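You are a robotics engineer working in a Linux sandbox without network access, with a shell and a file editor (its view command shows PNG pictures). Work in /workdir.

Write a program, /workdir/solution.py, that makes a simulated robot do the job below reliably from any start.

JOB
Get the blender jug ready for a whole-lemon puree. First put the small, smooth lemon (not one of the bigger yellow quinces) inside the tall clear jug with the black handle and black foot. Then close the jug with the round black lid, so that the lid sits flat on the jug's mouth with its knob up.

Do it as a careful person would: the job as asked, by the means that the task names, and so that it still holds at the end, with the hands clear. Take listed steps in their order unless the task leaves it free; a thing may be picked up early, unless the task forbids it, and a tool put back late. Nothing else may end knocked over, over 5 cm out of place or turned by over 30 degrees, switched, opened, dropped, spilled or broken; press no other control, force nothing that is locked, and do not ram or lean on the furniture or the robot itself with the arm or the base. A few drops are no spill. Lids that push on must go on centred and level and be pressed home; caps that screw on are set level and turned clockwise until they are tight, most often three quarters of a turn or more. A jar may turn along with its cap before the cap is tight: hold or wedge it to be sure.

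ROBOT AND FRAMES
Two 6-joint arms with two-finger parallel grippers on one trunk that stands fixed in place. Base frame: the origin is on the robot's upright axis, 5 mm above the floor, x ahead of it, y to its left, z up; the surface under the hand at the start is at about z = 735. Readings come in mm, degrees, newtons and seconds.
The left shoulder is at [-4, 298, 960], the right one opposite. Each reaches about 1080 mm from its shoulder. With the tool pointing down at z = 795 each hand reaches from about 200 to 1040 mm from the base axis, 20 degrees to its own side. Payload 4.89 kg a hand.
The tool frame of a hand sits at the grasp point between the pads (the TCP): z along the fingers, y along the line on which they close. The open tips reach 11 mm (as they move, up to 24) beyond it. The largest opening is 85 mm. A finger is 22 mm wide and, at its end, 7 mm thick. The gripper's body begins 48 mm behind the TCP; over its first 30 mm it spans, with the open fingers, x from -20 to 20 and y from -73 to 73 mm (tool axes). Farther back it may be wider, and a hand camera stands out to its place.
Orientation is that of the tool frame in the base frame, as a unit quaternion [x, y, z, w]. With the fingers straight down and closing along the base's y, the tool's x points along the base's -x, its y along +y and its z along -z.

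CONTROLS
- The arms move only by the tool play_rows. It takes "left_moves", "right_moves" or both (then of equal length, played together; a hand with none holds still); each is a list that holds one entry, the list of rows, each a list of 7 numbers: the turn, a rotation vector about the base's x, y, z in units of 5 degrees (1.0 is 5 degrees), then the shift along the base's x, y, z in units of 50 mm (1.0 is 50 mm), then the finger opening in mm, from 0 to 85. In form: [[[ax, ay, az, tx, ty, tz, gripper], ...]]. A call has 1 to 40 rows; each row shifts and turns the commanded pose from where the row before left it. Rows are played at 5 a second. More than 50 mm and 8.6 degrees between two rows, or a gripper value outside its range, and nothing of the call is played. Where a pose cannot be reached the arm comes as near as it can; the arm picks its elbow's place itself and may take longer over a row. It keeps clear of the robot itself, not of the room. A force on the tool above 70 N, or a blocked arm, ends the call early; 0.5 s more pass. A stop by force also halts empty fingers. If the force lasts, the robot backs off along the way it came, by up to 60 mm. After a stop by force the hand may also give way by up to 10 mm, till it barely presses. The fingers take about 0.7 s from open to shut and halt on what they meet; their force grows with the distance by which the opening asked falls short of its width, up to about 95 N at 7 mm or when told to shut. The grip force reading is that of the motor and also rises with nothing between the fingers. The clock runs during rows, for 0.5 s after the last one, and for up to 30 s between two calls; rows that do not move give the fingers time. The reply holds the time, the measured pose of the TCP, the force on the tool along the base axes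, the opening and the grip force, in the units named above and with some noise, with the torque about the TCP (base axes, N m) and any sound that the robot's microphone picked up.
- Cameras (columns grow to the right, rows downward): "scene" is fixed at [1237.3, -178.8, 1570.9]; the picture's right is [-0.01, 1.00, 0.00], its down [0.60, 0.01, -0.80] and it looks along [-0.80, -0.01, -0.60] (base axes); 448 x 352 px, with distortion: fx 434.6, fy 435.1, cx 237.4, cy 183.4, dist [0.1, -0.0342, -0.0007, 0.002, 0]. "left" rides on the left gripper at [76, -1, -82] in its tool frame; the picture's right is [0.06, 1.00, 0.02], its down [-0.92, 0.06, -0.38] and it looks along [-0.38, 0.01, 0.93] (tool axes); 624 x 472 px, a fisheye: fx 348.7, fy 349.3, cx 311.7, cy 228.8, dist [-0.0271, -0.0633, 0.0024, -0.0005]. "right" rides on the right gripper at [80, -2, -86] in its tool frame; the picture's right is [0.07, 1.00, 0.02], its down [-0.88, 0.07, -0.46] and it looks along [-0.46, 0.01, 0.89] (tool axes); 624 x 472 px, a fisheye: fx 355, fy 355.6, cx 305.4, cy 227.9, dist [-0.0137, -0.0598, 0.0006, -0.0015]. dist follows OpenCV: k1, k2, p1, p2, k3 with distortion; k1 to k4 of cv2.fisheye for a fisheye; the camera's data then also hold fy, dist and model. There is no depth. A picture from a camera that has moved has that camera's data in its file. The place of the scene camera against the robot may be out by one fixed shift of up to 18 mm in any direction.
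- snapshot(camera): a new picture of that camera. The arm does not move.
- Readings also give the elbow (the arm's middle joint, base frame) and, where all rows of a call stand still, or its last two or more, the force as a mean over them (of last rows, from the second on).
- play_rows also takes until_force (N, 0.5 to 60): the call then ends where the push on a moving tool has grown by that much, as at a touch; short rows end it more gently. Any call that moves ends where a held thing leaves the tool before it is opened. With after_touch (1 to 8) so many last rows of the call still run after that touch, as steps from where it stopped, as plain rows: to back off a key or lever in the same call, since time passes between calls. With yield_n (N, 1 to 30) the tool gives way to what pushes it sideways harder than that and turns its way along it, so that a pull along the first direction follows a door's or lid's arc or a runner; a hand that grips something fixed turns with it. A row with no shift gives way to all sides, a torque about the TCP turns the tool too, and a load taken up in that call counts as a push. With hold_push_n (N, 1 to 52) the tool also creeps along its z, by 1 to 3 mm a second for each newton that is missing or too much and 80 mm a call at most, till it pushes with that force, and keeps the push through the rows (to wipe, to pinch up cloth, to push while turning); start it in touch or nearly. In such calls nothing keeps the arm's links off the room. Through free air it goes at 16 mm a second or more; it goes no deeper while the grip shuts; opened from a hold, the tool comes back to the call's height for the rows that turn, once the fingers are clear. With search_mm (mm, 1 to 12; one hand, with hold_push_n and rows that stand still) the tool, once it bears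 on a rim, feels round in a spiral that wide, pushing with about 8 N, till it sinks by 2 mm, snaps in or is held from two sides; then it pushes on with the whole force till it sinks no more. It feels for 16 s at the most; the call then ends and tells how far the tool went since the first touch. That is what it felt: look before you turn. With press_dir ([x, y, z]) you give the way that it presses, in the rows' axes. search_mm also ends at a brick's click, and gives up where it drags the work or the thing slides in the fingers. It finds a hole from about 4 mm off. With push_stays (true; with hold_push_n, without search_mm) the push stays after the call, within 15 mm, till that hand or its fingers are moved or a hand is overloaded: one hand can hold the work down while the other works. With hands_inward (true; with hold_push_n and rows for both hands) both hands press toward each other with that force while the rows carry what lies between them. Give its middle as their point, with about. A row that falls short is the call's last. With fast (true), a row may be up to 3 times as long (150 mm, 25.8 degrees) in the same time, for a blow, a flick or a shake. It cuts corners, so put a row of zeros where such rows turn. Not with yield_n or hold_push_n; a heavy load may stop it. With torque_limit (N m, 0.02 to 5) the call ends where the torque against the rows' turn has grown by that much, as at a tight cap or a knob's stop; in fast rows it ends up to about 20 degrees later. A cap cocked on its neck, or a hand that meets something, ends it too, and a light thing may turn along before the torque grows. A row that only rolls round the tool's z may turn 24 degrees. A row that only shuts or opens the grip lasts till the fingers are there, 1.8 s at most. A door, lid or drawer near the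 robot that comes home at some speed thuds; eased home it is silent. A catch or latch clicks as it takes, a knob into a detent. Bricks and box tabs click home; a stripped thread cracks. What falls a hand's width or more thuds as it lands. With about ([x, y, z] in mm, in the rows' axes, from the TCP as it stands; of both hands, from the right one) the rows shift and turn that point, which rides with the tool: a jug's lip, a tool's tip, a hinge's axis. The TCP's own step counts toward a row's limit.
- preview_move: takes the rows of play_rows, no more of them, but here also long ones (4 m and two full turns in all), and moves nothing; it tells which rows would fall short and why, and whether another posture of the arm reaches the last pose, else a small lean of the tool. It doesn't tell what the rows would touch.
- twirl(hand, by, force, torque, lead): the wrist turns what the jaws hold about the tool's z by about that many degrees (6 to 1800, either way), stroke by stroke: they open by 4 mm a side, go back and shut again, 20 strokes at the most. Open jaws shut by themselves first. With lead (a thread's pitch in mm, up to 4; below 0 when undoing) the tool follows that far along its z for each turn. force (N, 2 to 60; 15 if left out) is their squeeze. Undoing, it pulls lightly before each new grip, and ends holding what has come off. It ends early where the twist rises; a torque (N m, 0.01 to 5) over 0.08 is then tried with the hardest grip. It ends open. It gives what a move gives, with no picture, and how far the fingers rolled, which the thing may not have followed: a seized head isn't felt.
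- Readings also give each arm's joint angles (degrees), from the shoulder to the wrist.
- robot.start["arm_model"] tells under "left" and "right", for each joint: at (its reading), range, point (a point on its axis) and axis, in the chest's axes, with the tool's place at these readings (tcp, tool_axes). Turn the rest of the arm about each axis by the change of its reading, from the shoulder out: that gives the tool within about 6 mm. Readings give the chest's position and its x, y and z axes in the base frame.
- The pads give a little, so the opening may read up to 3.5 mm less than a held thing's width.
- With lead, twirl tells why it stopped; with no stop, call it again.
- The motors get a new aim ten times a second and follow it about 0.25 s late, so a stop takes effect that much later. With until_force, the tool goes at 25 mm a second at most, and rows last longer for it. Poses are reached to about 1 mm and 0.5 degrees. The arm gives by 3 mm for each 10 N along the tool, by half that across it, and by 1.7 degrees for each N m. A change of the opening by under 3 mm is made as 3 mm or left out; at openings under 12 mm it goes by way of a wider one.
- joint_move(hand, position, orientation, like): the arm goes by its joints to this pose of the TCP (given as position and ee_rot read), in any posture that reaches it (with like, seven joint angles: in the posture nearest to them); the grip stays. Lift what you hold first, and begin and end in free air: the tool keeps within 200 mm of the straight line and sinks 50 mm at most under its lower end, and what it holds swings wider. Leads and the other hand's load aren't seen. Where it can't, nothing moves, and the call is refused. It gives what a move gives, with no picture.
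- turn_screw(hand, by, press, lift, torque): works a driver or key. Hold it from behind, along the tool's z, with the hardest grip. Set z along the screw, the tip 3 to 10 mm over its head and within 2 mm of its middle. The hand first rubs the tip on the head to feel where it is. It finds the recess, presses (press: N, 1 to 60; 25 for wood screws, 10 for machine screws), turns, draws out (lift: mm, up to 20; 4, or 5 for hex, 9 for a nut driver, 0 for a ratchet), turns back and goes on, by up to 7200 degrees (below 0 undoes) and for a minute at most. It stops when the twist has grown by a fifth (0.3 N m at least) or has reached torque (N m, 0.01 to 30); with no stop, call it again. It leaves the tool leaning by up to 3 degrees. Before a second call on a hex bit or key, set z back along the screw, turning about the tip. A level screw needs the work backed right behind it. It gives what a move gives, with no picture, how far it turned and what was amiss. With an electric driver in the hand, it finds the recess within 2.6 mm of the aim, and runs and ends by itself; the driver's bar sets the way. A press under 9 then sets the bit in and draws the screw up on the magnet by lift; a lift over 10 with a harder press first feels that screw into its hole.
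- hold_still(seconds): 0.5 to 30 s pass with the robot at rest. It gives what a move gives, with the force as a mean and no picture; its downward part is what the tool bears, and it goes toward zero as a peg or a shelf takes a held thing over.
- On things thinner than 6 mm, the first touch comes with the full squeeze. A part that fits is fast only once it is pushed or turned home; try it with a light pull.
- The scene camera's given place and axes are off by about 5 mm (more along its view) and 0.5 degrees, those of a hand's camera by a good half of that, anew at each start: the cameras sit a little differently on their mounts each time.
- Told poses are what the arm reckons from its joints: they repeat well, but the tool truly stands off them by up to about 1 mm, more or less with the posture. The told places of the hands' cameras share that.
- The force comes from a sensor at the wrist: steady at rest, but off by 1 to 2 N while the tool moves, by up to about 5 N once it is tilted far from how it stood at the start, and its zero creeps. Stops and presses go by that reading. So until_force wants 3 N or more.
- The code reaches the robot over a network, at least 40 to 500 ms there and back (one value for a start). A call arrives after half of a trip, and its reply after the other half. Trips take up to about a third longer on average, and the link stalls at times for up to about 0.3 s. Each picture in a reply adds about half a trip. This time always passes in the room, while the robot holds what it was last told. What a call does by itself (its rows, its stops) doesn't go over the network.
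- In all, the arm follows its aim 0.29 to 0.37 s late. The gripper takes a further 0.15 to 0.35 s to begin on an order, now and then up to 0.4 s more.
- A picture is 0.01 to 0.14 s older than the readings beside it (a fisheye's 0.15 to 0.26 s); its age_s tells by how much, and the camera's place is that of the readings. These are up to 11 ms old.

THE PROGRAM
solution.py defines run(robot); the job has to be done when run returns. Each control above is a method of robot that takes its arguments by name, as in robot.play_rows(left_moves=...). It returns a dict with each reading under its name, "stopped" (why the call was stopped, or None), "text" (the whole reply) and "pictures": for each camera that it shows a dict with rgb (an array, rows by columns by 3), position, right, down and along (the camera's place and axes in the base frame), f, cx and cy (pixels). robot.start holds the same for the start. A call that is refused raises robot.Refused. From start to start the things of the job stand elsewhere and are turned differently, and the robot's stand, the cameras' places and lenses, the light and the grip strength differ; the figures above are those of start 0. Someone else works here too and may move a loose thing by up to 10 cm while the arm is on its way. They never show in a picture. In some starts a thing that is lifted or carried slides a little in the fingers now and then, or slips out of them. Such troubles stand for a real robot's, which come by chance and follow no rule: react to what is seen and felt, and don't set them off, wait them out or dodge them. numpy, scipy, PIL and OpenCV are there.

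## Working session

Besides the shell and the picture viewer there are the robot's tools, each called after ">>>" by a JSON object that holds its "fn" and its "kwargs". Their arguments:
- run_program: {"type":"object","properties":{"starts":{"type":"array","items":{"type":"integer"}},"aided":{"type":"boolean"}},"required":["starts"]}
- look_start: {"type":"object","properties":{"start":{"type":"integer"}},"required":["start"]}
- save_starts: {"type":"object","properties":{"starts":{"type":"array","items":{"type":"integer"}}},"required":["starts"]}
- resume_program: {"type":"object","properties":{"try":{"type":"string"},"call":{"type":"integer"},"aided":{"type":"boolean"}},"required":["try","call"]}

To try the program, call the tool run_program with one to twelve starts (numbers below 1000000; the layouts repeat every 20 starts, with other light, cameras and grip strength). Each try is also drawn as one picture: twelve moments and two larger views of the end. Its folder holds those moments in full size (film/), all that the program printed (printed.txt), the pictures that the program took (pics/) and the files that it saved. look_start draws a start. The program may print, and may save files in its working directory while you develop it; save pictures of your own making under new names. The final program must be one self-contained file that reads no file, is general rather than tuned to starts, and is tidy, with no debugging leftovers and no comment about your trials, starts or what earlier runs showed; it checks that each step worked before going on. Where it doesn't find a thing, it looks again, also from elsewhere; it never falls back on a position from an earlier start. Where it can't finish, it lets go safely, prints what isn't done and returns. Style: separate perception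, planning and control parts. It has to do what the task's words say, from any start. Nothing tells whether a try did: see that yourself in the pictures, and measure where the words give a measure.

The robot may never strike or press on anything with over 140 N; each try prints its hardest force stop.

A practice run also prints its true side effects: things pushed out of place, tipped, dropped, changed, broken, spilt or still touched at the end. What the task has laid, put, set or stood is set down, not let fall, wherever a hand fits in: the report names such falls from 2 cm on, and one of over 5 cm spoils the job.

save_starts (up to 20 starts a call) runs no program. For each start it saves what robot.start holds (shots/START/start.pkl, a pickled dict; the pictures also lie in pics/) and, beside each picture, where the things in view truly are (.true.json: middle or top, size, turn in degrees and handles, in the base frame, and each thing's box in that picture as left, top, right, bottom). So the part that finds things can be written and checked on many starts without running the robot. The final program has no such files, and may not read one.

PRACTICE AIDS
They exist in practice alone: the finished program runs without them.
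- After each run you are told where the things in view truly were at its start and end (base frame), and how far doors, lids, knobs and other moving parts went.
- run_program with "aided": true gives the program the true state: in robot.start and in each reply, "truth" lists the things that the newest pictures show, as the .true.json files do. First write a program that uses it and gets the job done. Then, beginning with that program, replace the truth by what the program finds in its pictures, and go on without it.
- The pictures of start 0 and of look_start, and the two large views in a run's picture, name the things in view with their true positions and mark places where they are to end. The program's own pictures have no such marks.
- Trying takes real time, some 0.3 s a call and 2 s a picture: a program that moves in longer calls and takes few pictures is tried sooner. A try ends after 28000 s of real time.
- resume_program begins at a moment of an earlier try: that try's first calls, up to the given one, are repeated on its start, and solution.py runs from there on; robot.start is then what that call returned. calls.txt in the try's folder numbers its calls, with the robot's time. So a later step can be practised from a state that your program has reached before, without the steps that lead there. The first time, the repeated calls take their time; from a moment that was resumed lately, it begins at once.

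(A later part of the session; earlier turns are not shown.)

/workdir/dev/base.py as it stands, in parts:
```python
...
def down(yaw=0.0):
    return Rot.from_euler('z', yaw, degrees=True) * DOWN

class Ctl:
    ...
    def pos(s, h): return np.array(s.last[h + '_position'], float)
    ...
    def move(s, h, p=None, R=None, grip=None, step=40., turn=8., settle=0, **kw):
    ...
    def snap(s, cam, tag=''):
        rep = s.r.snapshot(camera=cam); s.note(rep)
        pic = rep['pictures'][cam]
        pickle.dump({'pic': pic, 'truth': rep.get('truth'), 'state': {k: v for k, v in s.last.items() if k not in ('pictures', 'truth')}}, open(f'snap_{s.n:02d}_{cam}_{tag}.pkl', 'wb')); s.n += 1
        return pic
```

View /workdir/v/a.jpg

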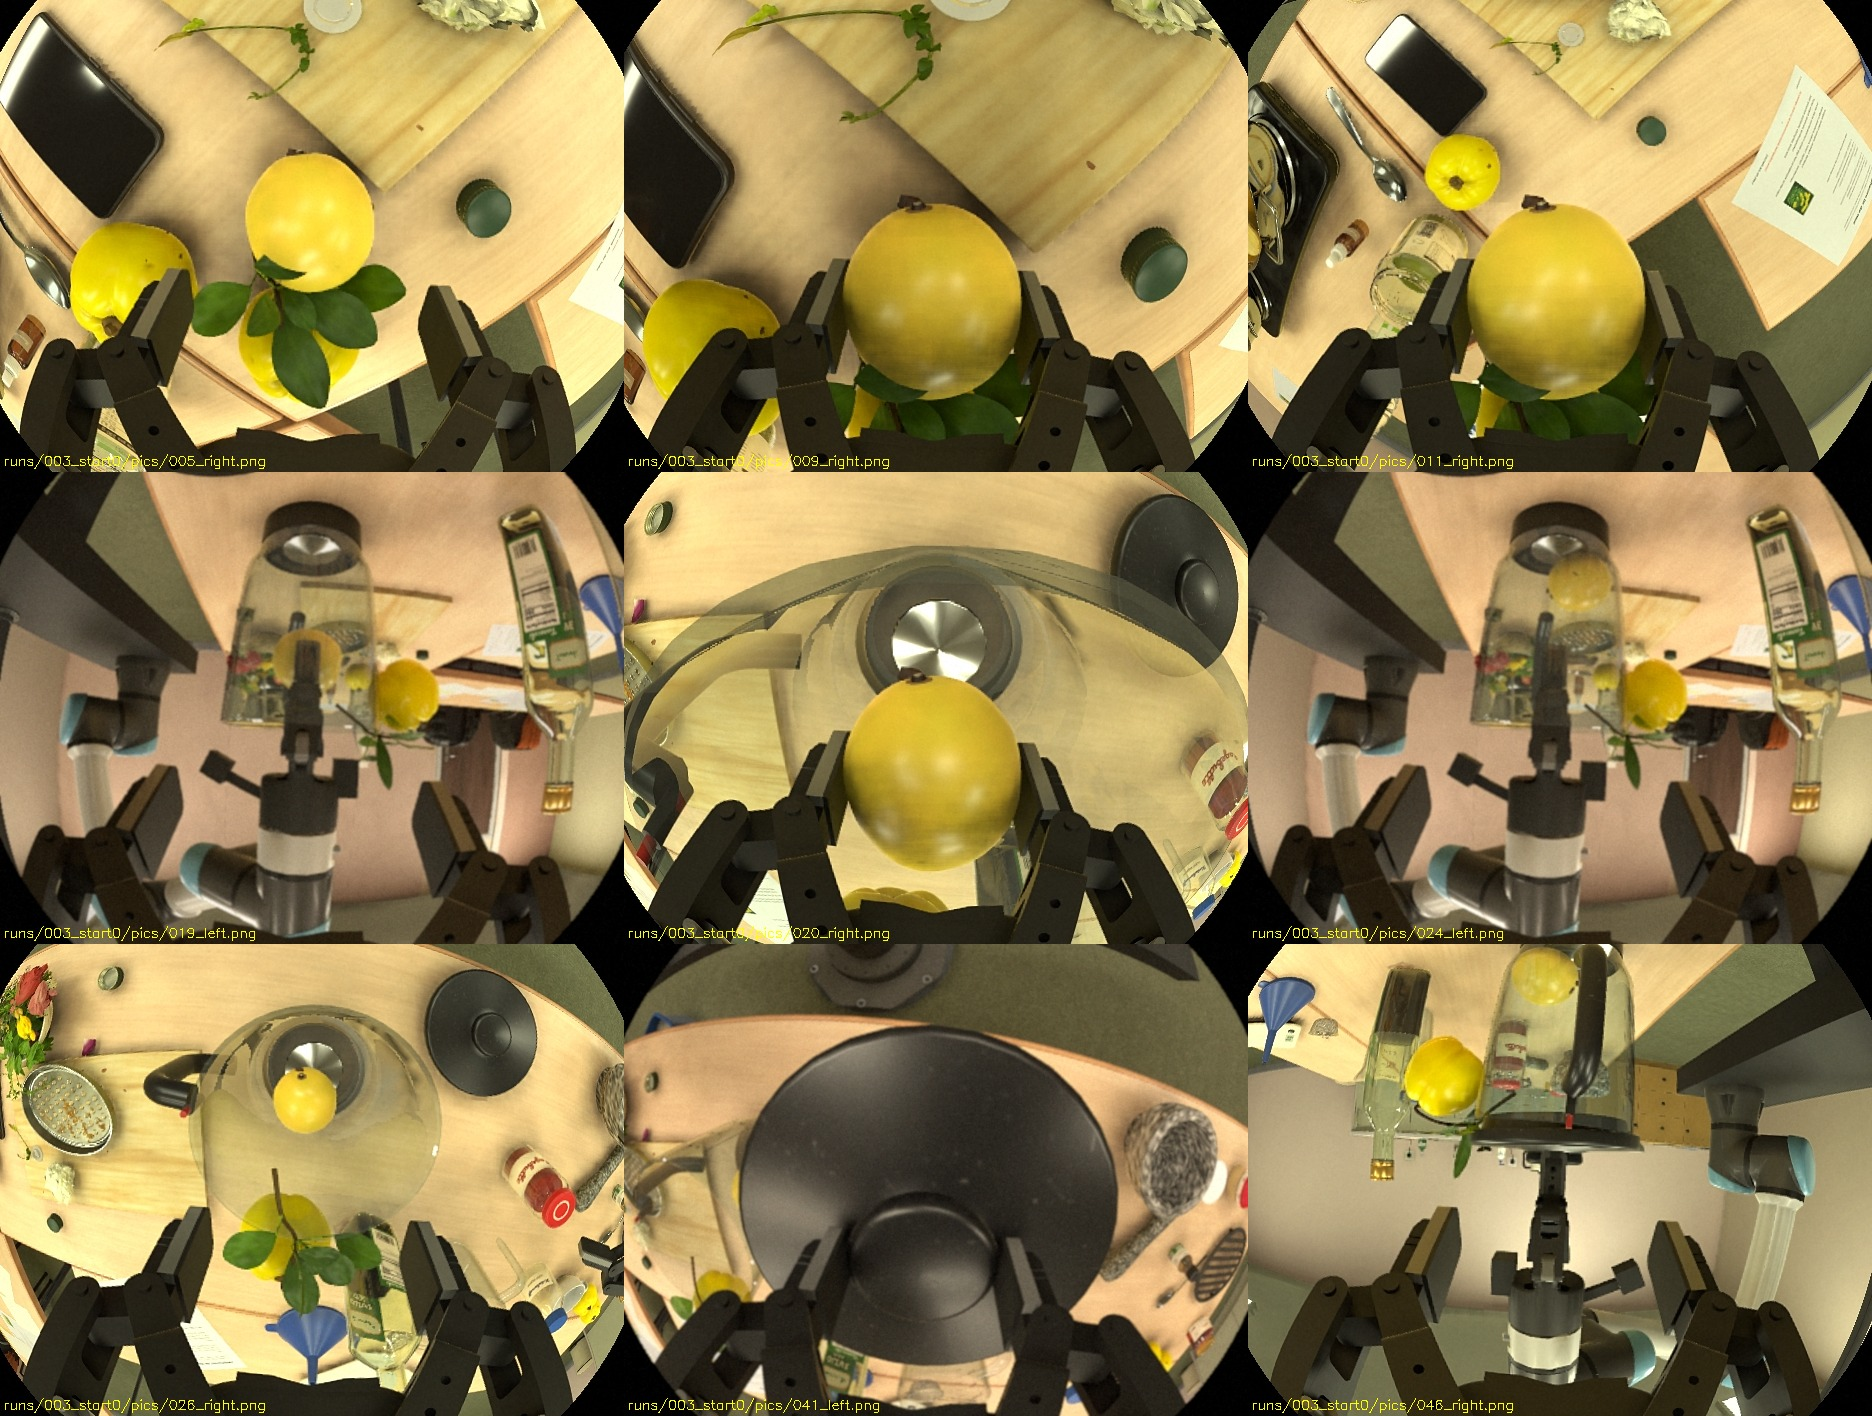

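```bash
cd /workdir; cat > dev/crop.py <<'EOF'
import sys,cv2,numpy as np
out,cols,size=sys.argv[1],int(sys.argv[2]),int(sys.argv[3]); ims=[]
for a in sys.argv[4:]:
    f,x,y,r=a.split(','); x,y,r=int(x),int(y),int(r)
    im=cv2.copyMakeBorder(cv2.imread(f),r,r,r,r,0)[y:y+2*r,x:x+2*r]
    ims.append(cv2.resize(im,(size,size),interpolation=cv2.INTER_CUBIC))
while len(ims)%cols: ims.append(np.zeros_like(ims[0]))
cv2.imwrite(out,np.vstack([np.hstack(ims[i:i+cols]) for i in range(0,len(ims),cols)]),[1,92])
EOF
A=runs/002_start0/pics; B=runs/003_start0/pics; ls runs/003_start0/film; python3 dev/crop.py v/a.jpg 3 520 $A/002_right.png,275,140,80 $A/005_right.png,260,200,110 $B/005_right.png,300,280,130 $B/019_left.png,375,235,85 $B/026_right.png,300,280,95 shots/0/pics/000_scene.png,65,315,50
```

```text
00_0s.png
01_5s.png
02_11s.png
03_19s.png
04_24s.png
05_29s.png
06_36s.png
07_41s.png
08_48s.png
09_54s.png
10_60s.png
11_65s.png
```

View /workdir/v/a.jpg

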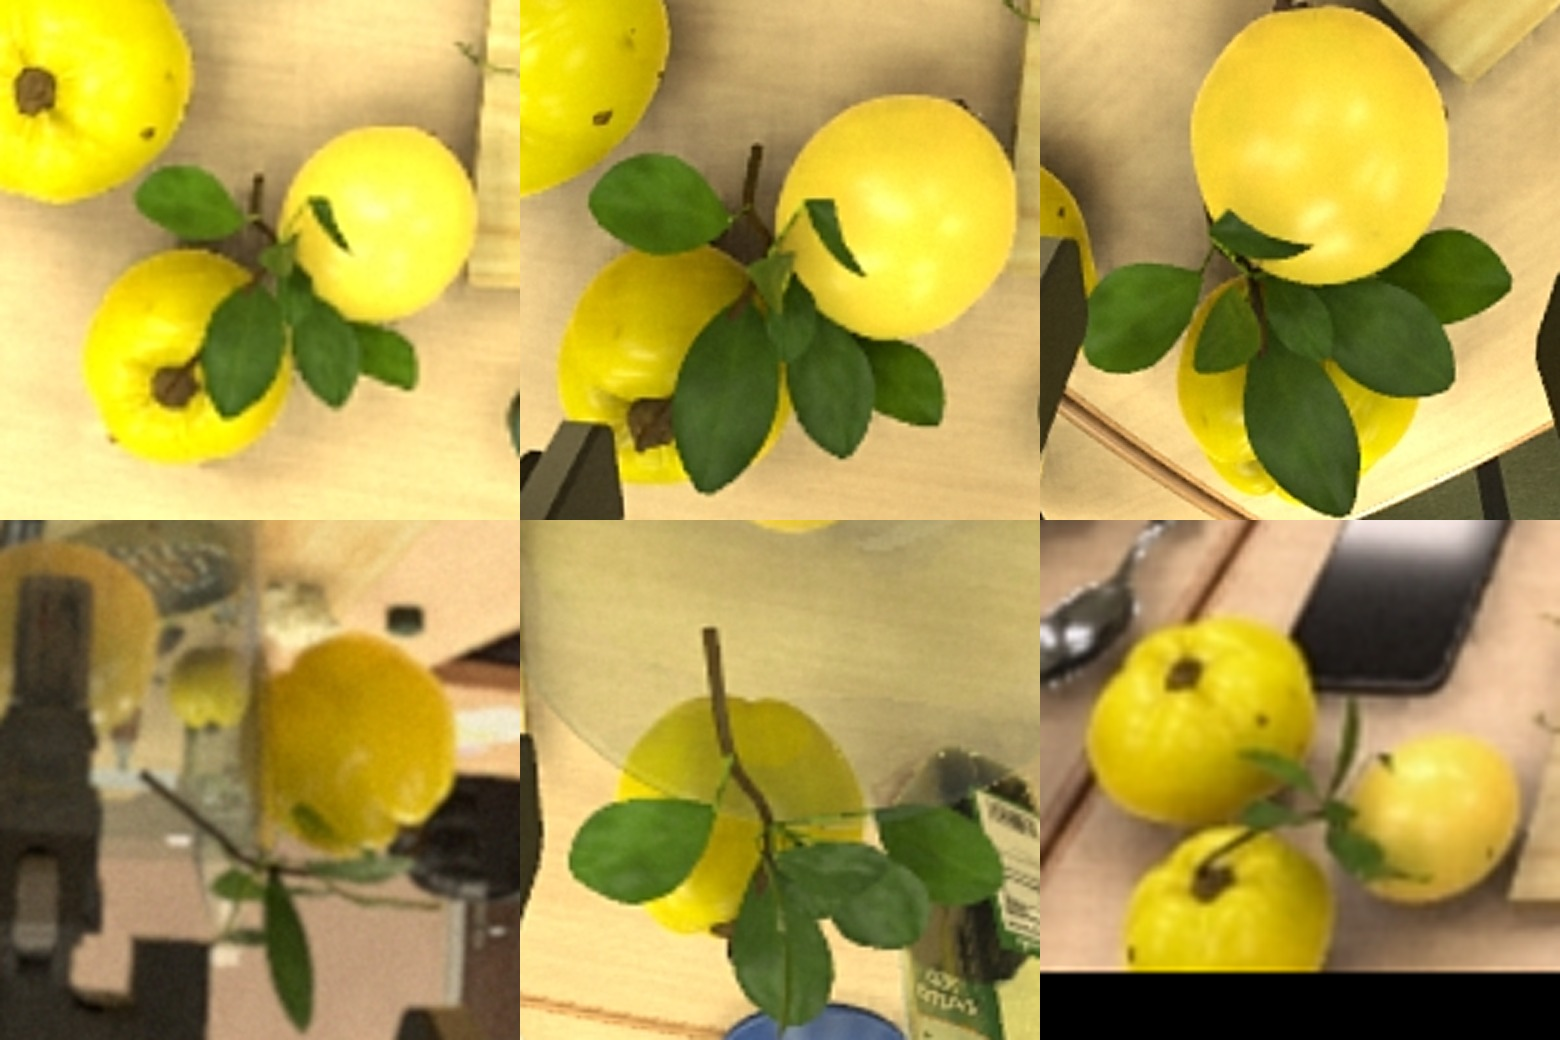

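```bash
cd /workdir; cat > dev/cam.py <<'EOF'
import json, cv2, numpy as np
class View:
    def __init__(s, pic):
        s.rgb = np.asarray(pic['rgb']); s.p = np.array(pic['position'], float)
        s.R = np.array([pic['right'], pic['down'], pic['along']], float)
        s.K = np.array([[pic['f'], 0, pic['cx']], [0, pic.get('fy', pic['f']), pic['cy']], [0, 0, 1.]])
        s.D = np.array(pic['dist'], float); s.fish = pic['model'] == 'fisheye'
    def project(s, P):
        P = np.asarray(P, float); c = (P.reshape(-1, 3) - s.p) @ s.R.T
        if s.fish: uv = cv2.fisheye.projectPoints(c[None], np.zeros(3), np.zeros(3), s.K, s.D)[0]
        else: uv = cv2.projectPoints(c, np.zeros(3), np.zeros(3), s.K, s.D)[0]
        return uv.reshape(P.shape[:-1] + (2,))
    def rays(s, uv):
        uv = np.asarray(uv, float); q = uv.reshape(-1, 1, 2)
        n = (cv2.fisheye.undistortPoints(q, s.K, s.D) if s.fish else cv2.undistortPoints(q, s.K, s.D)).reshape(-1, 2)
        d = np.c_[n, np.ones(len(n))] @ s.R
        return (d / np.linalg.norm(d, axis=1)[:, None]).reshape(uv.shape[:-1] + (3,))
def loadpic(f):
    d = json.load(open(f[:-4] + '.json')); d['rgb'] = cv2.imread(f)[..., ::-1].copy(); return d
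def load(f): return View(loadpic(f))
def tri(obs):
    A = 0; b = 0
    for v, uv in obs:
        d = v.rays(uv); M = np.eye(3) - np.outer(d, d); A = A + M; b = b + M @ v.p
    P = np.linalg.solve(A, b)
    return P, [round(float(np.linalg.norm(v.project(P) - uv)), 1) for v, uv in obs]
EOF
python3 - <<'EOF'
import sys; sys.path.insert(0,'dev')
from cam import *
A='runs/002_start0/pics/';B='runs/003_start0/pics/'
v=[load(A+'002_right.png'),load(A+'005_right.png'),load(B+'005_right.png'),load('shots/0/pics/000_scene.png')]
cr=[(275,140,80,0,0),(260,200,110,520,0),(300,280,130,1040,0),(65,315,50,1040,520)]
def px(i,x,y):
    cx,cy,r,ox,oy=cr[i]; return (v[i],np.array([cx-r+(x-ox+.5)*2*r/520-.5,cy-r+(y-oy+.5)*2*r/520-.5]))
L=np.array([665,-492,767])
for n,o in {'stemend':[px(0,259,177),px(1,757,147)],'topleaf tip':[px(0,352,251),px(1,865,274),px(2,1312,246),px(3,1353,700)],'topleaf base':[px(0,309,199),px(1,805,202),px(2,1212,228)],
 'leftleaf tip':[px(0,136,195),px(1,589,203),px(2,1090,365)],'far right tip':[px(0,415,386),px(1,941,423),px(2,1511,287)],'mid right tip':[px(0,336,407),px(1,848,458),px(2,1452,388)],'big tip':[px(0,225,417),px(1,705,493),px(2,1352,515)],'calyx':[px(0,175,385),px(1,652,422),px(3,1212,880)],'junction':[px(0,275,245),px(1,775,248),px(2,1250,268),px(3,1325,815)],'q1':[px(0,35,92),px(3,1185,675)]}.items():
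    P,e=tri(o); d=P-L; print(n,np.round(d),'r',round(np.hypot(*d[:2])),'az',round(np.degrees(np.arctan2(d[1],d[0]))),e)
import json
ims=[]
for i in range(20):
    t=[t for t in json.load(open(f'shots/{i}/pics/000_scene.true.json'))['things'] if t['name']=='lemon'][0]
    c=np.array(t['centre']); g=np.arange(-150,150)*1.0
    X,Y=np.meshgrid(g,g-30,indexing='ij'); P=np.stack([X+c[0],Y+c[1],X*0+c[2]+10],-1)
    best=None
    for cam in ['right']:
        w=load(f'shots/{i}/pics/000_{cam}.png'); uv=w.project(P).astype(np.float32)
        im=cv2.remap(w.rgb[...,::-1].copy(),uv[...,0],uv[...,1],cv2.INTER_CUBIC); cv2.putText(im,str(i),(3,20),0,.7,(0,0,255),2); ims.append(im)
cv2.imwrite('v/a.jpg',np.vstack([np.hstack(ims[i:i+5]) for i in range(0,20,5)]))
EOF
```

```text
stemend [-12. -40. -24.] r 41 az -107 [0.1, 0.2]
topleaf tip [-9. -6. 67.] r 11 az -149 [2.3, 9.4, 53.8, 11.1]
topleaf base [-13. -19.  26.] r 23 az -124 [1.4, 0.9, 3.8]
leftleaf tip [-12. -73.  31.] r 74 az -99 [2.5, 0.7, 5.8]
far right tip [44. 19. 33.] r 48 az 23 [0.7, 1.3, 3.3]
mid right tip [49. -5. 43.] r 50 az -6 [1.2, 0.9, 3.7]
big tip [ 48. -38.  63.] r 62 az -38 [2.0, 1.2, 5.6]
calyx [ 46. -61.  41.] r 76 az -53 [2.9, 5.5, 3.6]
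junction [  4. -32.  20.] r 32 az -83 [2.4, 7.3, 11.8, 6.1]
q1 [ -47. -107.   45.] r 117 az -114 [4.8, 2.5]
```

View /workdir/v/a.jpg

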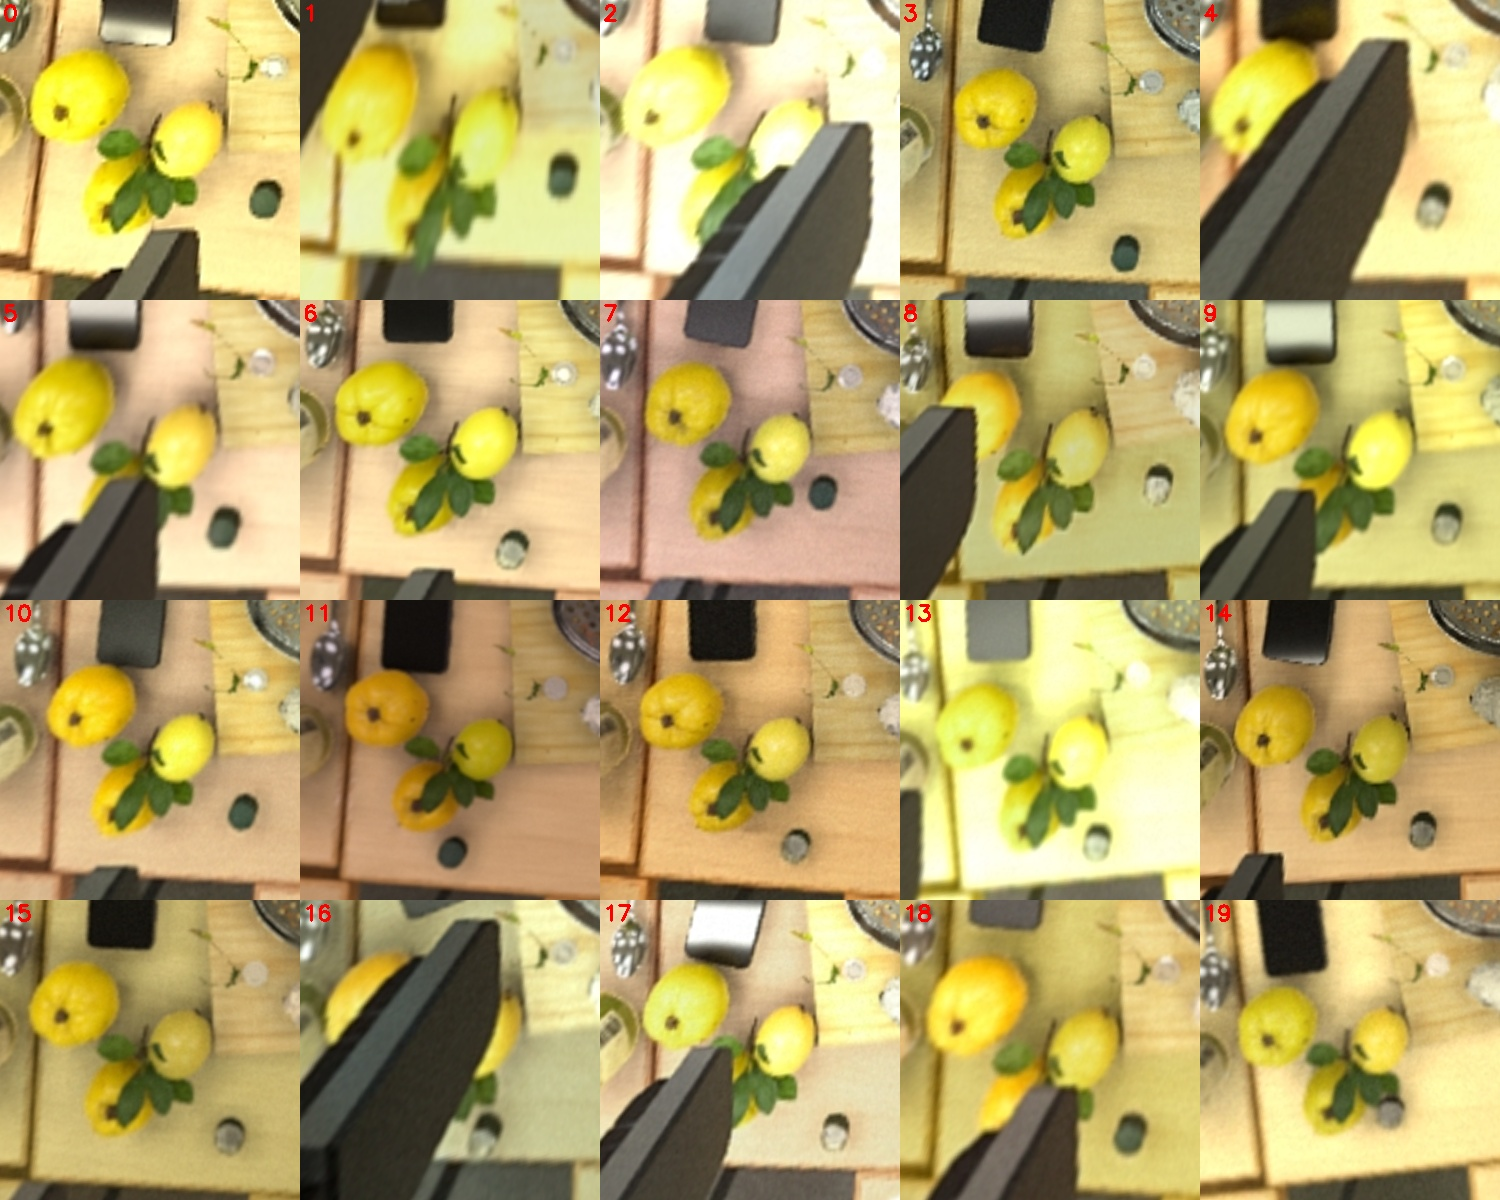

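```bash
cd /workdir; cat > dev/e3.py <<'EOF'

def show(c, *names):
    for n in names:
        t = c.truth.get(n)
        if t: print('   #', n, t['centre'], t['yaw'], t['tilt'], t['foot_top_z'])
def run(robot):
    c = Ctl(robot)
    lem = np.array(c.truth['lemon']['centre']); lid = np.array(c.truth['blender lid']['centre'])
    def jugaxis():
        J = c.truth['blender jug']; a = np.radians(J['yaw'])
        return np.array(J['centre']) - (J['size'][0] - J['size'][1]*1.025) / 2 * np.array([np.cos(a), np.sin(a), 0])
    jug = jugaxis()
    z0, z1 = c.truth['blender jug']['foot_top_z']; lt = c.truth['blender lid']['foot_top_z'][1]
    c.move('left', [lid[0], lid[1]+140, z0 + 420], down(), settle=1); c.snap('left', 'far')
    c.move('right', [jug[0]-10, jug[1]-60, z1 + 150], down(), settle=1); c.snap('right', 'jug')
    c.move('right', [jug[0]-10, jug[1]+20, z1 + 110], down(), settle=1); c.snap('right', 'jug')
    c.move('right', [lem[0]-40, lem[1]+60, z0 + 350], down(0), settle=1); c.snap('right', 'lem')
    lem = np.array(c.truth['lemon']['centre'])
    c.move('right', lem + [30, -20, 170], down(-48), settle=1); c.snap('right', 'lem')
    lem = np.array(c.truth['lemon']['centre'])
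    c.move('right', lem + [0, 0, 90], down(-48), settle=1); c.snap('right', 'lem'); show(c, 'lemon', 'leafy quince')
    lem = np.array(c.truth['lemon']['centre']); D = c.truth['lemon']['size'][0]
    c.move('right', lem + [0, 0, 6], down(-48), grip=min(85, D + 16), until_force=6)
    c.move('right', grip=D - 9, settle=1); c.snap('right', 'held'); show(c, 'lemon', 'leafy quince')
    c.move('right', c.pos('right') + 50 * np.array([-0.31, 0.85, 0.42]), step=8, settle=1); c.snap('right', 'held'); show(c, 'lemon', 'leafy quince')
    c.move('right', [*c.pos('right')[:2], z1 + 120], settle=3); c.snap('right', 'held'); show(c, 'lemon', 'leafy quince')
    jug = jugaxis()
    c.move('right', [jug[0], jug[1], z1 + 120], down(0), settle=1); c.snap('right', 'heldjug')
    jug = jugaxis()
    c.move('right', [jug[0], jug[1], z1 - 10], down(0), settle=1)
    c.move('right', [jug[0], jug[1], z1 - 140], down(0), until_force=4); c.snap('right', 'in'); show(c, 'lemon', 'blender jug')
    print('   # depth', z1 - c.pos('right')[2], 'width', c.truth['blender jug']['size'][1])
    c.move('right', c.pos('right') + [0, 0, 6], settle=1)
    c.move('right', grip=D + 4, settle=3)
    c.move('right', [jug[0], jug[1], z1 + 110], down(0), settle=1); c.snap('right', 'filled'); show(c, 'lemon', 'blender jug')
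    c.move('right', [jug[0], jug[1] - 330, z0 + 400], down(0))
    jug = jugaxis()
    c.move('left', [jug[0], jug[1] - 10, z1 + 120], down(), settle=1); c.snap('left', 'filled')
    c.move('left', [jug[0], jug[1] + 70, z1 + 120], down(), settle=1); c.snap('left', 'filled')
    lid = np.array(c.truth['blender lid']['centre'])
    c.move('left', [lid[0], lid[1], z1 + 120], down(), settle=1); c.snap('left', 'lid')
    lid = np.array(c.truth['blender lid']['centre'])
    c.move('left', [lid[0], lid[1], lt + 90], down(), settle=1); c.snap('left', 'lid')
    lid = np.array(c.truth['blender lid']['centre'])
    c.move('left', [lid[0], lid[1], lt + 25], down(), grip=72, settle=1)
    c.move('left', [lid[0], lid[1], lt - 20], down(), until_force=4)
    print('   # touch', c.pos('left')[2] - lt)
    c.move('left', c.pos('left') + [0, 0, 6], settle=1)
    c.move('left', grip=0, settle=1)
    h = c.pos('left')[2] - z0
    c.move('left', [lid[0], lid[1], z1 + h + 90], settle=2); c.snap('left', 'heldlid'); show(c, 'blender lid')
    jug = jugaxis()
    c.move('left', [jug[0], jug[1], z1 + h + 90], settle=1)
    c.move('left', [jug[0], jug[1], z1 + h + 10], settle=1); c.snap('left', 'heldlid'); c.snap('right', 'heldlid')
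    c.move('left', [jug[0], jug[1], z1 + h - 40], until_force=5); c.snap('left', 'on'); show(c, 'blender lid', 'blender jug'); print('   # sunk', z1 + h - c.pos('left')[2])
    c.move('left', settle=8, hold_push_n=25); print('   # sunk', z1 + h - c.pos('left')[2])
    c.move('left', grip=72, settle=1)
    c.move('left', c.pos('left') + [0, 0, 90], settle=1); c.snap('right', 'end'); c.snap('left', 'end'); show(c, 'blender lid', 'blender jug')
    print('   #', c.truth.get('lid safety pin'), jugaxis())
    print(' ' * 2500)
EOF
cat dev/base.py dev/e3.py > solution.py
```

```text
(no output)
```

>>> {"fn": "run_program", "kwargs": {"starts": [0,13], "aided": true}}

```text
start 0: the program ran to its end; ended at 72 s after 54 calls; force stops 0; side effects: none; picture: runs/004_start0/film.png
truly, at the start (base frame, mm): lemon middle [665.0, -492.0, 767.0], turned -96.0 degrees; blender jug middle [466.0, -4.0, 845.0], turned -96.0 degrees; blender lid middle [393.0, 223.0, 756.0], turned -179.0 degrees; lid middle [695.0, 121.0, 1016.0], turned 66.0 degrees
truly, at the end (base frame, mm): lemon middle [487.0, 41.0, 796.0], turned -51.0 degrees; blender jug middle [466.0, -4.0, 845.0], turned -97.0 degrees; blender lid middle [470.0, 23.0, 962.0], turned -179.0 degrees; lid middle [695.0, 121.0, 1016.0], turned 66.0 degrees; olive oil bottle middle [695.0, 121.0, 879.0], turned 66.0 degrees; evening primrose flower middle [382.0, -349.0, 808.0], turned -95.0 degrees; mallow flower middle [414.0, -336.0, 796.0], turned -97.0 degrees; pink rose middle [355.0, -311.0, 810.0], turned -97.0 degrees; red rose middle [332.0, -346.0, 813.0], turned -96.0 degrees; mint sprig middle [421.0, -346.0, 777.0], turned -98.0 degrees; wilted primrose flower middle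 [379.0, -420.0, 790.0], turned -107.0 degrees; thyme sprig middle [436.0, -383.0, 772.0], turned -96.0 degrees; lemon balm sprig middle [410.0, -384.0, 783.0], turned -95.0 degrees; short yarrow sprig middle [347.0, -335.0, 773.0], turned -97.0 degrees; clover sprig middle [348.0, -353.0, 767.0], turned -96.0 degrees; rosemary sprig middle [396.0, -411.0, 775.0], turned -95.0 degrees
truly, parts that move: lid safety pin slides from 0 (shut) to 5 (open) mm: -0 at the start, -0 to 4 on the way, 4 at the end; spray button slides from 0 (shut) to 5 (open) mm: -0 at the start, -0 to -0 on the way, -0 at the end

start 13: the program ran to its end; ended at 94 s after 54 calls; force stops 0; side effects: none; picture: runs/004_start13/film.png
truly, at the start (base frame, mm): lemon middle [796.0, -267.0, 760.0], turned -85.0 degrees; blender jug middle [466.0, 159.0, 827.0], turned -145.0 degrees; blender lid middle [453.0, 343.0, 750.0], turned -9.0 degrees; jar lid middle [648.0, 275.0, 851.0], turned -86.0 degrees; screw cap middle [703.0, 155.0, 867.0], turned 167.0 degrees; pink rose middle [503.0, -168.0, 799.0], turned -85.0 degrees; red rose middle [489.0, -202.0, 802.0], turned -85.0 degrees; evening primrose flower middle [532.0, -196.0, 795.0], turned -83.0 degrees; jam jar middle [648.0, 275.0, 792.0], turned -86.0 degrees; mallow flower middle [557.0, -179.0, 785.0], turned -86.0 degrees; open primrose flower middle [513.0, -329.0, 813.0], turned -85.0 degrees; short yarrow sprig middle [500.0, -190.0, 765.0], turned -85.0 degrees; mint sprig middle [564.0, -187.0, 768.0], turned -86.0 degrees; peppermint sprig middle [502.0, -323.0, 801.0], turned -85.0 degrees; mixing beaker middle [509.0, -325.0, 812.0], turned -147.0 degrees; pink yarrow sprig middle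 [493.0, -243.0, 766.0], turned -85.0 degrees
truly, at the end (base frame, mm): lemon middle [477.0, 188.0, 786.0], turned 7.0 degrees; blender jug middle [475.0, 159.0, 827.0], turned -144.0 degrees; blender lid middle [494.0, 173.0, 929.0], turned -13.0 degrees; jar lid middle [648.0, 275.0, 851.0], turned -86.0 degrees; screw cap middle [703.0, 155.0, 867.0], turned 167.0 degrees; jam jar middle [648.0, 275.0, 792.0], turned -86.0 degrees; stock bottle middle [703.0, 155.0, 804.0], turned 167.0 degrees; pink rose middle [503.0, -168.0, 799.0], turned -85.0 degrees; red rose middle [489.0, -202.0, 802.0], turned -85.0 degrees; evening primrose flower middle [532.0, -196.0, 795.0], turned -83.0 degrees; mallow flower middle [557.0, -179.0, 785.0], turned -86.0 degrees; open primrose flower middle [513.0, -329.0, 813.0], turned -85.0 degrees; wilted primrose flower middle [541.0, -256.0, 780.0], turned -94.0 degrees; short yarrow sprig middle [499.0, -190.0, 765.0], turned -85.0 degrees; pink yarrow sprig middle [493.0, -243.0, 766.0], turned -85.0 degrees; mint sprig middle [564.0, -187.0, 768.0], turned -86.0 degrees
truly, parts that move: lid safety pin slides from 0 (shut) to 5 (open) mm: -0 at the start, -0 to -0 on the way, -0 at the end; spray button slides from 0 (shut) to 5 (open) mm: -0 at the start, -0 to -0 on the way, -0 at the end
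```

```bash
cd /workdir; for s in 0 13; do grep -E '#|stopped|heard|None at' runs/004_start$s/printed.txt | cut -c1-150; echo; done; grep -E 'F ' runs/004_start13/printed.txt | sed -n '9,18p' | cut -c1-150
```

```text
   # lemon [665.0, -492.0, 767.0] -96.0 0 [735.0, 799.0]
   # leafy quince [703.0, -532.0, 784.0] -96.0 1 [733.0, 835.0]
right to None at [ 665.  -492.3  773.9] F [-0.8, 0.5, 3.4] open 58.4 13.6 stop None t 19.9 []
   # lemon [666.0, -493.0, 767.0] -98.0 6 [731.0, 803.0]
   # leafy quince [708.0, -532.0, 784.0] -94.0 4 [731.0, 837.0]
   # lemon [651.0, -451.0, 786.0] -98.0 6 [750.0, 822.0]
   # leafy quince [705.0, -528.0, 784.0] -100.0 1 [733.0, 835.0]
   # lemon [650.0, -450.0, 1068.0] -98.0 6 [1032.0, 1104.0]
   # leafy quince [705.0, -528.0, 784.0] -100.0 1 [733.0, 835.0]
right to [468.8  23.  815. ] at [468.8  22.8 866.1] F [0.1, 0.2, -0.8] open 58.4 13.3 stop stopped in row 3 (right hand): the force on the tool change
   # lemon [470.0, 23.0, 859.0] -50.0 6 [823.0, 895.0]
   # blender jug [466.0, -4.0, 845.0] -96.0 0 [735.0, 955.0]
   # depth 88.89999999999998 width 146.0
right to None at [468.9  23.  872.1] F [0.1, 0.6, -0.2] open 69.6 0.0 stop None t 38.1 []
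   # lemon [487.0, 41.0, 796.0] -51.0 64 [744.0, 849.0]
   # blender jug [466.0, -4.0, 845.0] -97.0 0 [735.0, 955.0]
left to [393. 223. 757.] at [393.1 223.4 777.3] F [1.0, -0.1, 1.9] open 72.3 0.5 stop stopped in row 2 (left hand): the force on the tool changed by a
   # touch 0.2999999999999545
left to None at [393.1 223.2 783.6] F [-2.2, 1.3, 7.3] open 55.7 90.6 stop None t 57.5 []
   # blender lid [394.0, 224.0, 1065.0] -179.0 0 [1044.0, 1087.0]
left to [469.3  23.  963.6] at [469.7  22.6 989.7] F [0.1, 0.1, 1.4] open 55.7 91.1 stop stopped in row 2 (left hand): the force on the tool changed b
   # blender lid [470.0, 23.0, 962.0] -179.0 0 [942.0, 983.0]
   # blender jug [466.0, -4.0, 845.0] -97.0 0 [735.0, 955.0]
   # sunk 13.899999999999977
left to None at [469.8  22.5 989.7] F [-2.5, -0.6, 23.2] open 55.7 90.9 stop None t 68.6 []
   # sunk 13.899999999999977
left to None at [469.7  22.5 989.7] F [-0.2, -0.3, 0.6] open 72.0 0.0 stop None t 70.5 []
   # blender lid [470.0, 23.0, 962.0] -179.0 0 [942.0, 983.0]
   # blender jug [466.0, -4.0, 845.0] -97.0 0 [735.0, 955.0]
   # {'name': 'lid safety pin', 'centre': [460.0, -53.0, 946.0], 'moves': 'slides', 'axis': [0.0, 0.0, -1.0], 'now': 4.0, 'shut_open': [0.0, 5.0]} [46

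   # lemon [796.0, -267.0, 760.0] -85.0 1 [732.0, 788.0]
   # leafy quince [836.0, -295.0, 775.0] -85.0 1 [730.0, 820.0]
right to None at [ 796.1 -267.2  766.3] F [0.0, 0.1, 3.5] open 52.4 17.0 stop None t 24.8 []
   # lemon [795.0, -266.0, 759.0] -82.0 19 [719.0, 798.0]
   # leafy quince [840.0, -296.0, 775.0] -92.0 1 [730.0, 820.0]
   # lemon [780.0, -224.0, 779.0] -83.0 22 [739.0, 819.0]
   # leafy quince [840.0, -296.0, 775.0] -92.0 1 [730.0, 820.0]
   # lemon [780.0, -224.0, 1035.0] -83.0 22 [995.0, 1074.0]
   # leafy quince [840.0, -296.0, 775.0] -92.0 1 [730.0, 820.0]
right to [485.2 172.4 782. ] at [485.5 172.6 883.2] F [-0.7, 0.3, -0.1] open 52.0 19.8 stop stopped in row 2 (right hand): the force on the tool chang
   # lemon [484.0, 172.0, 875.0] -34.0 25 [833.0, 916.0]
   # blender jug [467.0, 159.0, 827.0] -145.0 0 [732.0, 922.0]
   # depth 38.799999999999955 width 126.0
right to None at [484.6 172.7 890. ] F [0.3, 0.8, 0.2] open 54.0 0.0 stop None t 50.3 []
   # lemon [477.0, 188.0, 786.0] 7.0 85 [743.0, 829.0]
   # blender jug [475.0, 159.0, 827.0] -144.0 0 [732.0, 922.0]
left to [453. 343. 748.] at [452.  342.6 770.8] F [-0.2, 0.0, 1.9] open 72.5 0.9 stop stopped in row 2 (left hand): the force on the tool changed by a
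   # touch 2.7999999999999545
left to None at [452.9 342.4 776.7] F [0.2, 0.1, -0.1] open 47.5 34.0 stop None t 74.2 []
   # blender lid [452.0, 344.0, 1030.0] -13.0 0 [1012.0, 1048.0]
left to [494.  172.8 926.7] at [494.2 172.8 955.5] F [-0.1, 0.1, 0.9] open 46.8 32.4 stop stopped in row 2 (left hand): the force on the tool changed 
   # blender lid [494.0, 173.0, 929.0] -13.0 0 [911.0, 947.0]
   # blender jug [475.0, 159.0, 827.0] -144.0 0 [732.0, 922.0]
   # sunk 11.200000000000045
left to None at [494.4 172.7 955.5] F [-4.6, 2.6, 24.3] open 46.8 32.5 stop None t 88.1 []
   # sunk 11.200000000000045
left to None at [494.4 172.7 955.5] F [0.1, -0.1, 0.6] open 72.0 0.0 stop None t 90.5 []
   # blender lid [494.0, 173.0, 929.0] -13.0 0 [911.0, 947.0]
   # blender jug [475.0, 159.0, 827.0] -144.0 0 [732.0, 922.0]
   # {'name': 'lid safety pin', 'centre': [440.0, 133.0, 918.0], 'moves': 'slides', 'axis': [0.0, 0.0, -1.0], 'now': -0.0, 'shut_open': [0.0, 5.0]} [4

right to [ 780.6 -224.7  787.3] at [ 781.1 -224.9  786.5] F [-0.2, -0.5, -1.0] open 52.4 16.5 stop None t 27.9 []
right to [ 781.1 -224.9 1042. ] at [ 780.7 -225.1 1042.1] F [0.0, 0.1, -1.5] open 52.4 17.0 stop None t 31.4 []
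right to [ 485.2  172.4 1042. ] at [ 485.8  173.1 1042. ] F [-0.3, -0.3, -1.5] open 52.4 15.6 stop None t 35.8 []
right to [485.2 172.4 912. ] at [485.4 172.  912.5] F [0.0, -0.4, -0.8] open 52.4 16.1 stop None t 38.4 []
right to [485.2 172.4 782. ] at [485.5 172.6 883.2] F [-0.7, 0.3, -0.1] open 52.0 19.8 stop stopped in row 2 (right hand): the force on the tool chang
right to [485.5 172.6 889.2] at [484.5 172.7 889.7] F [0.0, -0.3, -1.4] open 52.0 16.8 stop None t 43.7 []
right to None at [484.6 172.7 890. ] F [0.3, 0.8, 0.2] open 54.0 0.0 stop None t 50.3 []
right to [ 485.2  172.4 1032. ] at [ 485.   171.7 1032. ] F [-0.3, -0.2, 0.1] open 60.0 0.0 stop None t 52.2 []
right to [ 485.2 -157.6 1132. ] at [ 484.4 -158.  1131.2] F [-0.3, 0.1, 0.2] open 60.0 0.0 stop None t 55.6 []
left to [ 494.   162.8 1042. ] at [ 493.9  162.5 1041.7] F [-0.2, 0.0, 0.5] open 85.2 0.0 stop None t 58.5 []
```

View /workdir/runs/004_start13/film.png

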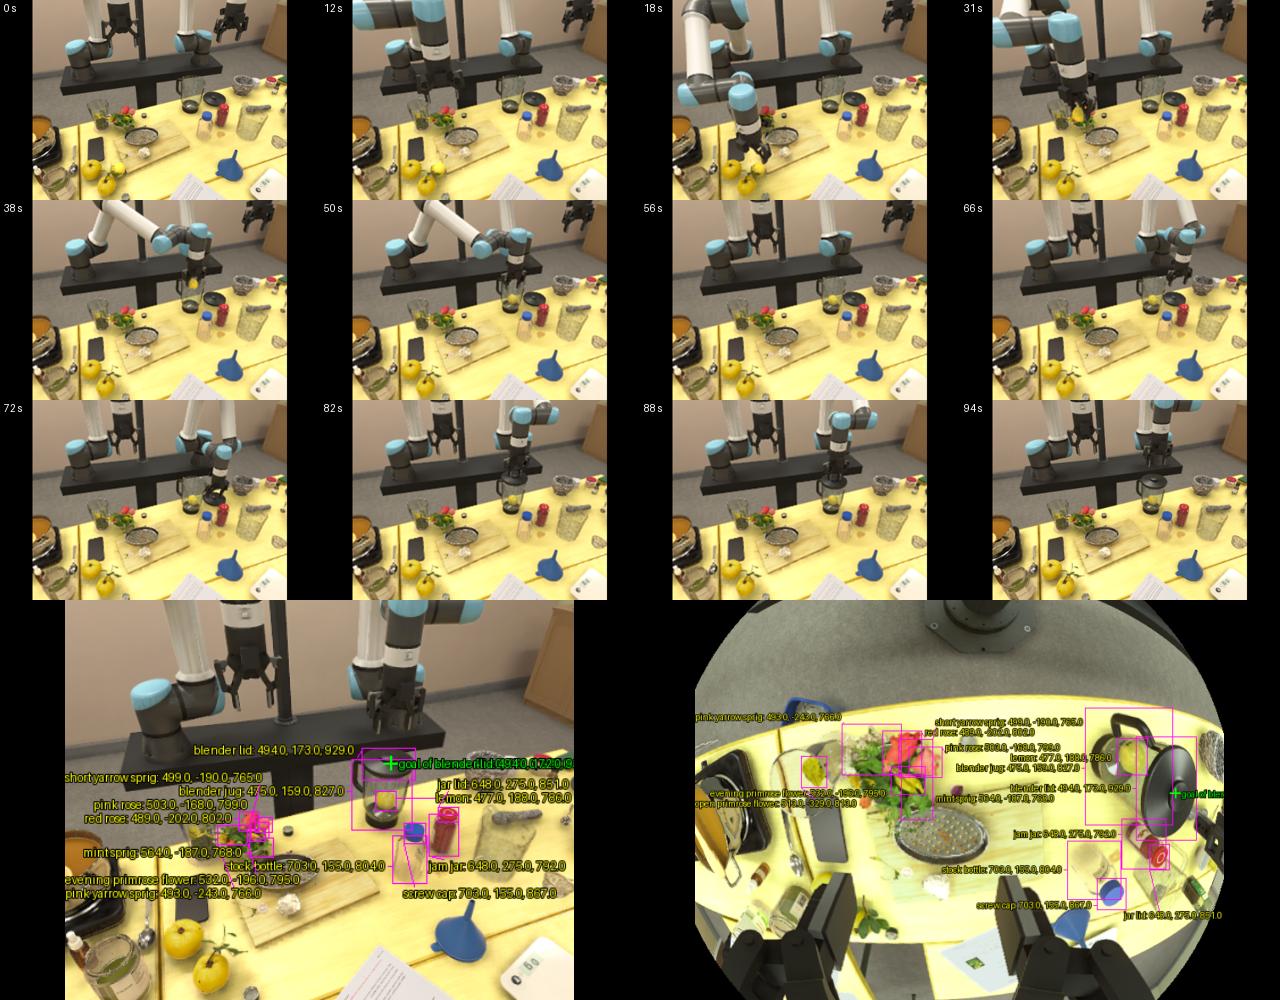

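>>> {"fn": "save_starts", "kwargs": {"starts": [20,21,22,23,24,25,26,27,28,29,30,31,32,33,34,35,36,37,38,39]}}

```text
shots/20: start.pkl, pics/000_scene.true.json, pics/000_right.true.json, pics/000_left.true.json
shots/21: start.pkl, pics/000_scene.true.json, pics/000_right.true.json, pics/000_left.true.json
shots/22: start.pkl, pics/000_scene.true.json, pics/000_right.true.json, pics/000_left.true.json
shots/23: start.pkl, pics/000_scene.true.json, pics/000_right.true.json, pics/000_left.true.json
shots/24: start.pkl, pics/000_scene.true.json, pics/000_right.true.json, pics/000_left.true.json
shots/25: start.pkl, pics/000_scene.true.json, pics/000_right.true.json, pics/000_left.true.json
shots/26: start.pkl, pics/000_scene.true.json, pics/000_right.true.json, pics/000_left.true.json
shots/27: start.pkl, pics/000_scene.true.json, pics/000_right.true.json, pics/000_left.true.json
shots/28: start.pkl, pics/000_scene.true.json, pics/000_right.true.json, pics/000_left.true.json
shots/29: start.pkl, pics/000_scene.true.json, pics/000_right.true.json, pics/000_left.true.json
shots/30: start.pkl, pics/000_scene.true.json, pics/000_right.true.json, pics/000_left.true.json
shots/31: start.pkl, pics/000_scene.true.json, pics/000_right.true.json, pics/000_left.true.json
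shots/32: start.pkl, pics/000_scene.true.json, pics/000_right.true.json, pics/000_left.true.json
shots/33: start.pkl, pics/000_scene.true.json, pics/000_right.true.json, pics/000_left.true.json
shots/34: start.pkl, pics/000_scene.true.json, pics/000_right.true.json, pics/000_left.true.json
shots/35: start.pkl, pics/000_scene.true.json, pics/000_right.true.json, pics/000_left.true.json
shots/36: start.pkl, pics/000_scene.true.json, pics/000_right.true.json, pics/000_left.true.json
shots/37: start.pkl, pics/000_scene.true.json, pics/000_right.true.json, pics/000_left.true.json
shots/38: start.pkl, pics/000_scene.true.json, pics/000_right.true.json, pics/000_left.true.json
shots/39: start.pkl, pics/000_scene.true.json, pics/000_right.true.json, pics/000_left.true.json
```

```bash
cd /workdir; python3 - <<'EOF'
import json,pickle,glob
import sys; sys.path.insert(0,'dev')
from cam import *
for i in [0,20,1,21,2,22,13,33]:
    s=pickle.load(open(f'shots/{i}/start.pkl','rb'))
    I=lambda a:[int(x) for x in a]
    t={t['name']:t for t in json.load(open(f'shots/{i}/pics/000_scene.true.json'))['things']}
    print(i,I(s['left_position']),I(s['pictures']['scene']['position']),s['pictures']['scene']['rgb'].shape,s['pictures']['left']['rgb'].shape,s['pictures']['left']['f'],[(I(t[n]['centre']),I(t[n]['size'])) for n in ('lemon','blender jug','blender lid')])
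seen=set()
for f in sorted(glob.glob('runs/004_start0/snap*')):
    for t in pickle.load(open(f,'rb'))['truth']:
        if t['name'] not in seen and ('quince' in t['name'] or t.get('foot_top_z',[0,0])[1]>850): seen.add(t['name']); print(t['name'],t['centre'],t['size'])
ims=[]
for i in range(8,20):
    t={t['name']:t for t in json.load(open(f'shots/{i}/pics/000_scene.true.json'))['things']}
    im=cv2.resize(cv2.imread(f'shots/{i}/pics/000_left.png'),(468,354),interpolation=cv2.INTER_AREA); cv2.putText(im,str(i),(3,20),0,.7,(0,0,255),2); ims.append(im)
cv2.imwrite('v/a.jpg',np.vstack([np.hstack(ims[i:i+4]) for i in range(0,12,4)]))
EOF
```

```text
0 [373, 104, 1248] [1237, -178, 1570] (352, 448, 3) (472, 624, 3) 348.7 [([665, -492, 767], [65, 68, 64]), ([466, -4, 845], [204, 146, 220]), ([393, 223, 756], [159, 155, 42])]
20 [447, 156, 1201] [1040, 269, 1696] (352, 448, 3) (472, 624, 3) 354.8 [([665, -492, 767], [65, 68, 64]), ([466, -3, 845], [204, 146, 220]), ([393, 223, 756], [159, 155, 42])]
1 [469, 306, 1230] [905, 829, 1477] (352, 448, 3) (472, 624, 3) 358.0 [([983, -331, 759], [63, 66, 62]), ([904, 205, 834], [198, 142, 214]), ([668, 297, 748], [154, 151, 41])]
21 [488, 275, 1202] [1172, -685, 1480] (352, 448, 3) (472, 624, 3) 354.7 [([983, -331, 759], [63, 66, 62]), ([904, 205, 834], [198, 142, 214]), ([668, 297, 748], [154, 151, 41])]
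2 [377, 91, 1240] [1079, 579, 1600] (352, 448, 3) (472, 624, 3) 351.5 [([723, -491, 785], [65, 68, 64]), ([528, 10, 862], [203, 146, 219]), ([411, 326, 774], [158, 154, 42])]
22 [514, 222, 1205] [1096, 394, 1737] (352, 448, 3) (472, 624, 3) 354.8 [([723, -491, 785], [65, 68, 64]), ([528, 10, 862], [203, 146, 219]), ([411, 326, 774], [158, 154, 42])]
13 [522, 302, 1146] [1283, -227, 1469] (352, 448, 3) (472, 624, 3) 339.3 [([796, -267, 760], [56, 59, 55]), ([466, 159, 827], [176, 126, 190]), ([453, 343, 750], [137, 134, 36])]
33 [437, 350, 1219] [1007, -187, 1768] (352, 448, 3) (472, 624, 3) 357.9 [([796, -267, 760], [56, 59, 55]), ([466, 159, 827], [176, 126, 190]), ([452, 343, 750], [137, 134, 36])]
blender jug [466.0, -4.0, 845.0] [204.0, 146.0, 220.0]
jar lid [564.0, 335.0, 856.0] [54.0, 53.0, 9.0]
lid [695.0, 121.0, 1016.0] [35.0, 35.0, 20.0]
jam jar [564.0, 335.0, 796.0] [64.0, 64.0, 122.0]
olive oil bottle [695.0, 121.0, 879.0] [66.0, 66.0, 288.0]
leafy quince [703.0, -532.0, 784.0] [115.0, 105.0, 99.0]
quince [618.0, -601.0, 770.0] [86.0, 87.0, 72.0]
glass jar [653.0, -723.0, 803.0] [95.0, 93.0, 137.0]
lemon [650.0, -450.0, 1068.0] [65.0, 68.0, 64.0]
measuring jug [744.0, 270.0, 804.0] [190.0, 131.0, 138.0]
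blender lid [394.0, 224.0, 1065.0] [159.0, 155.0, 42.0]
```

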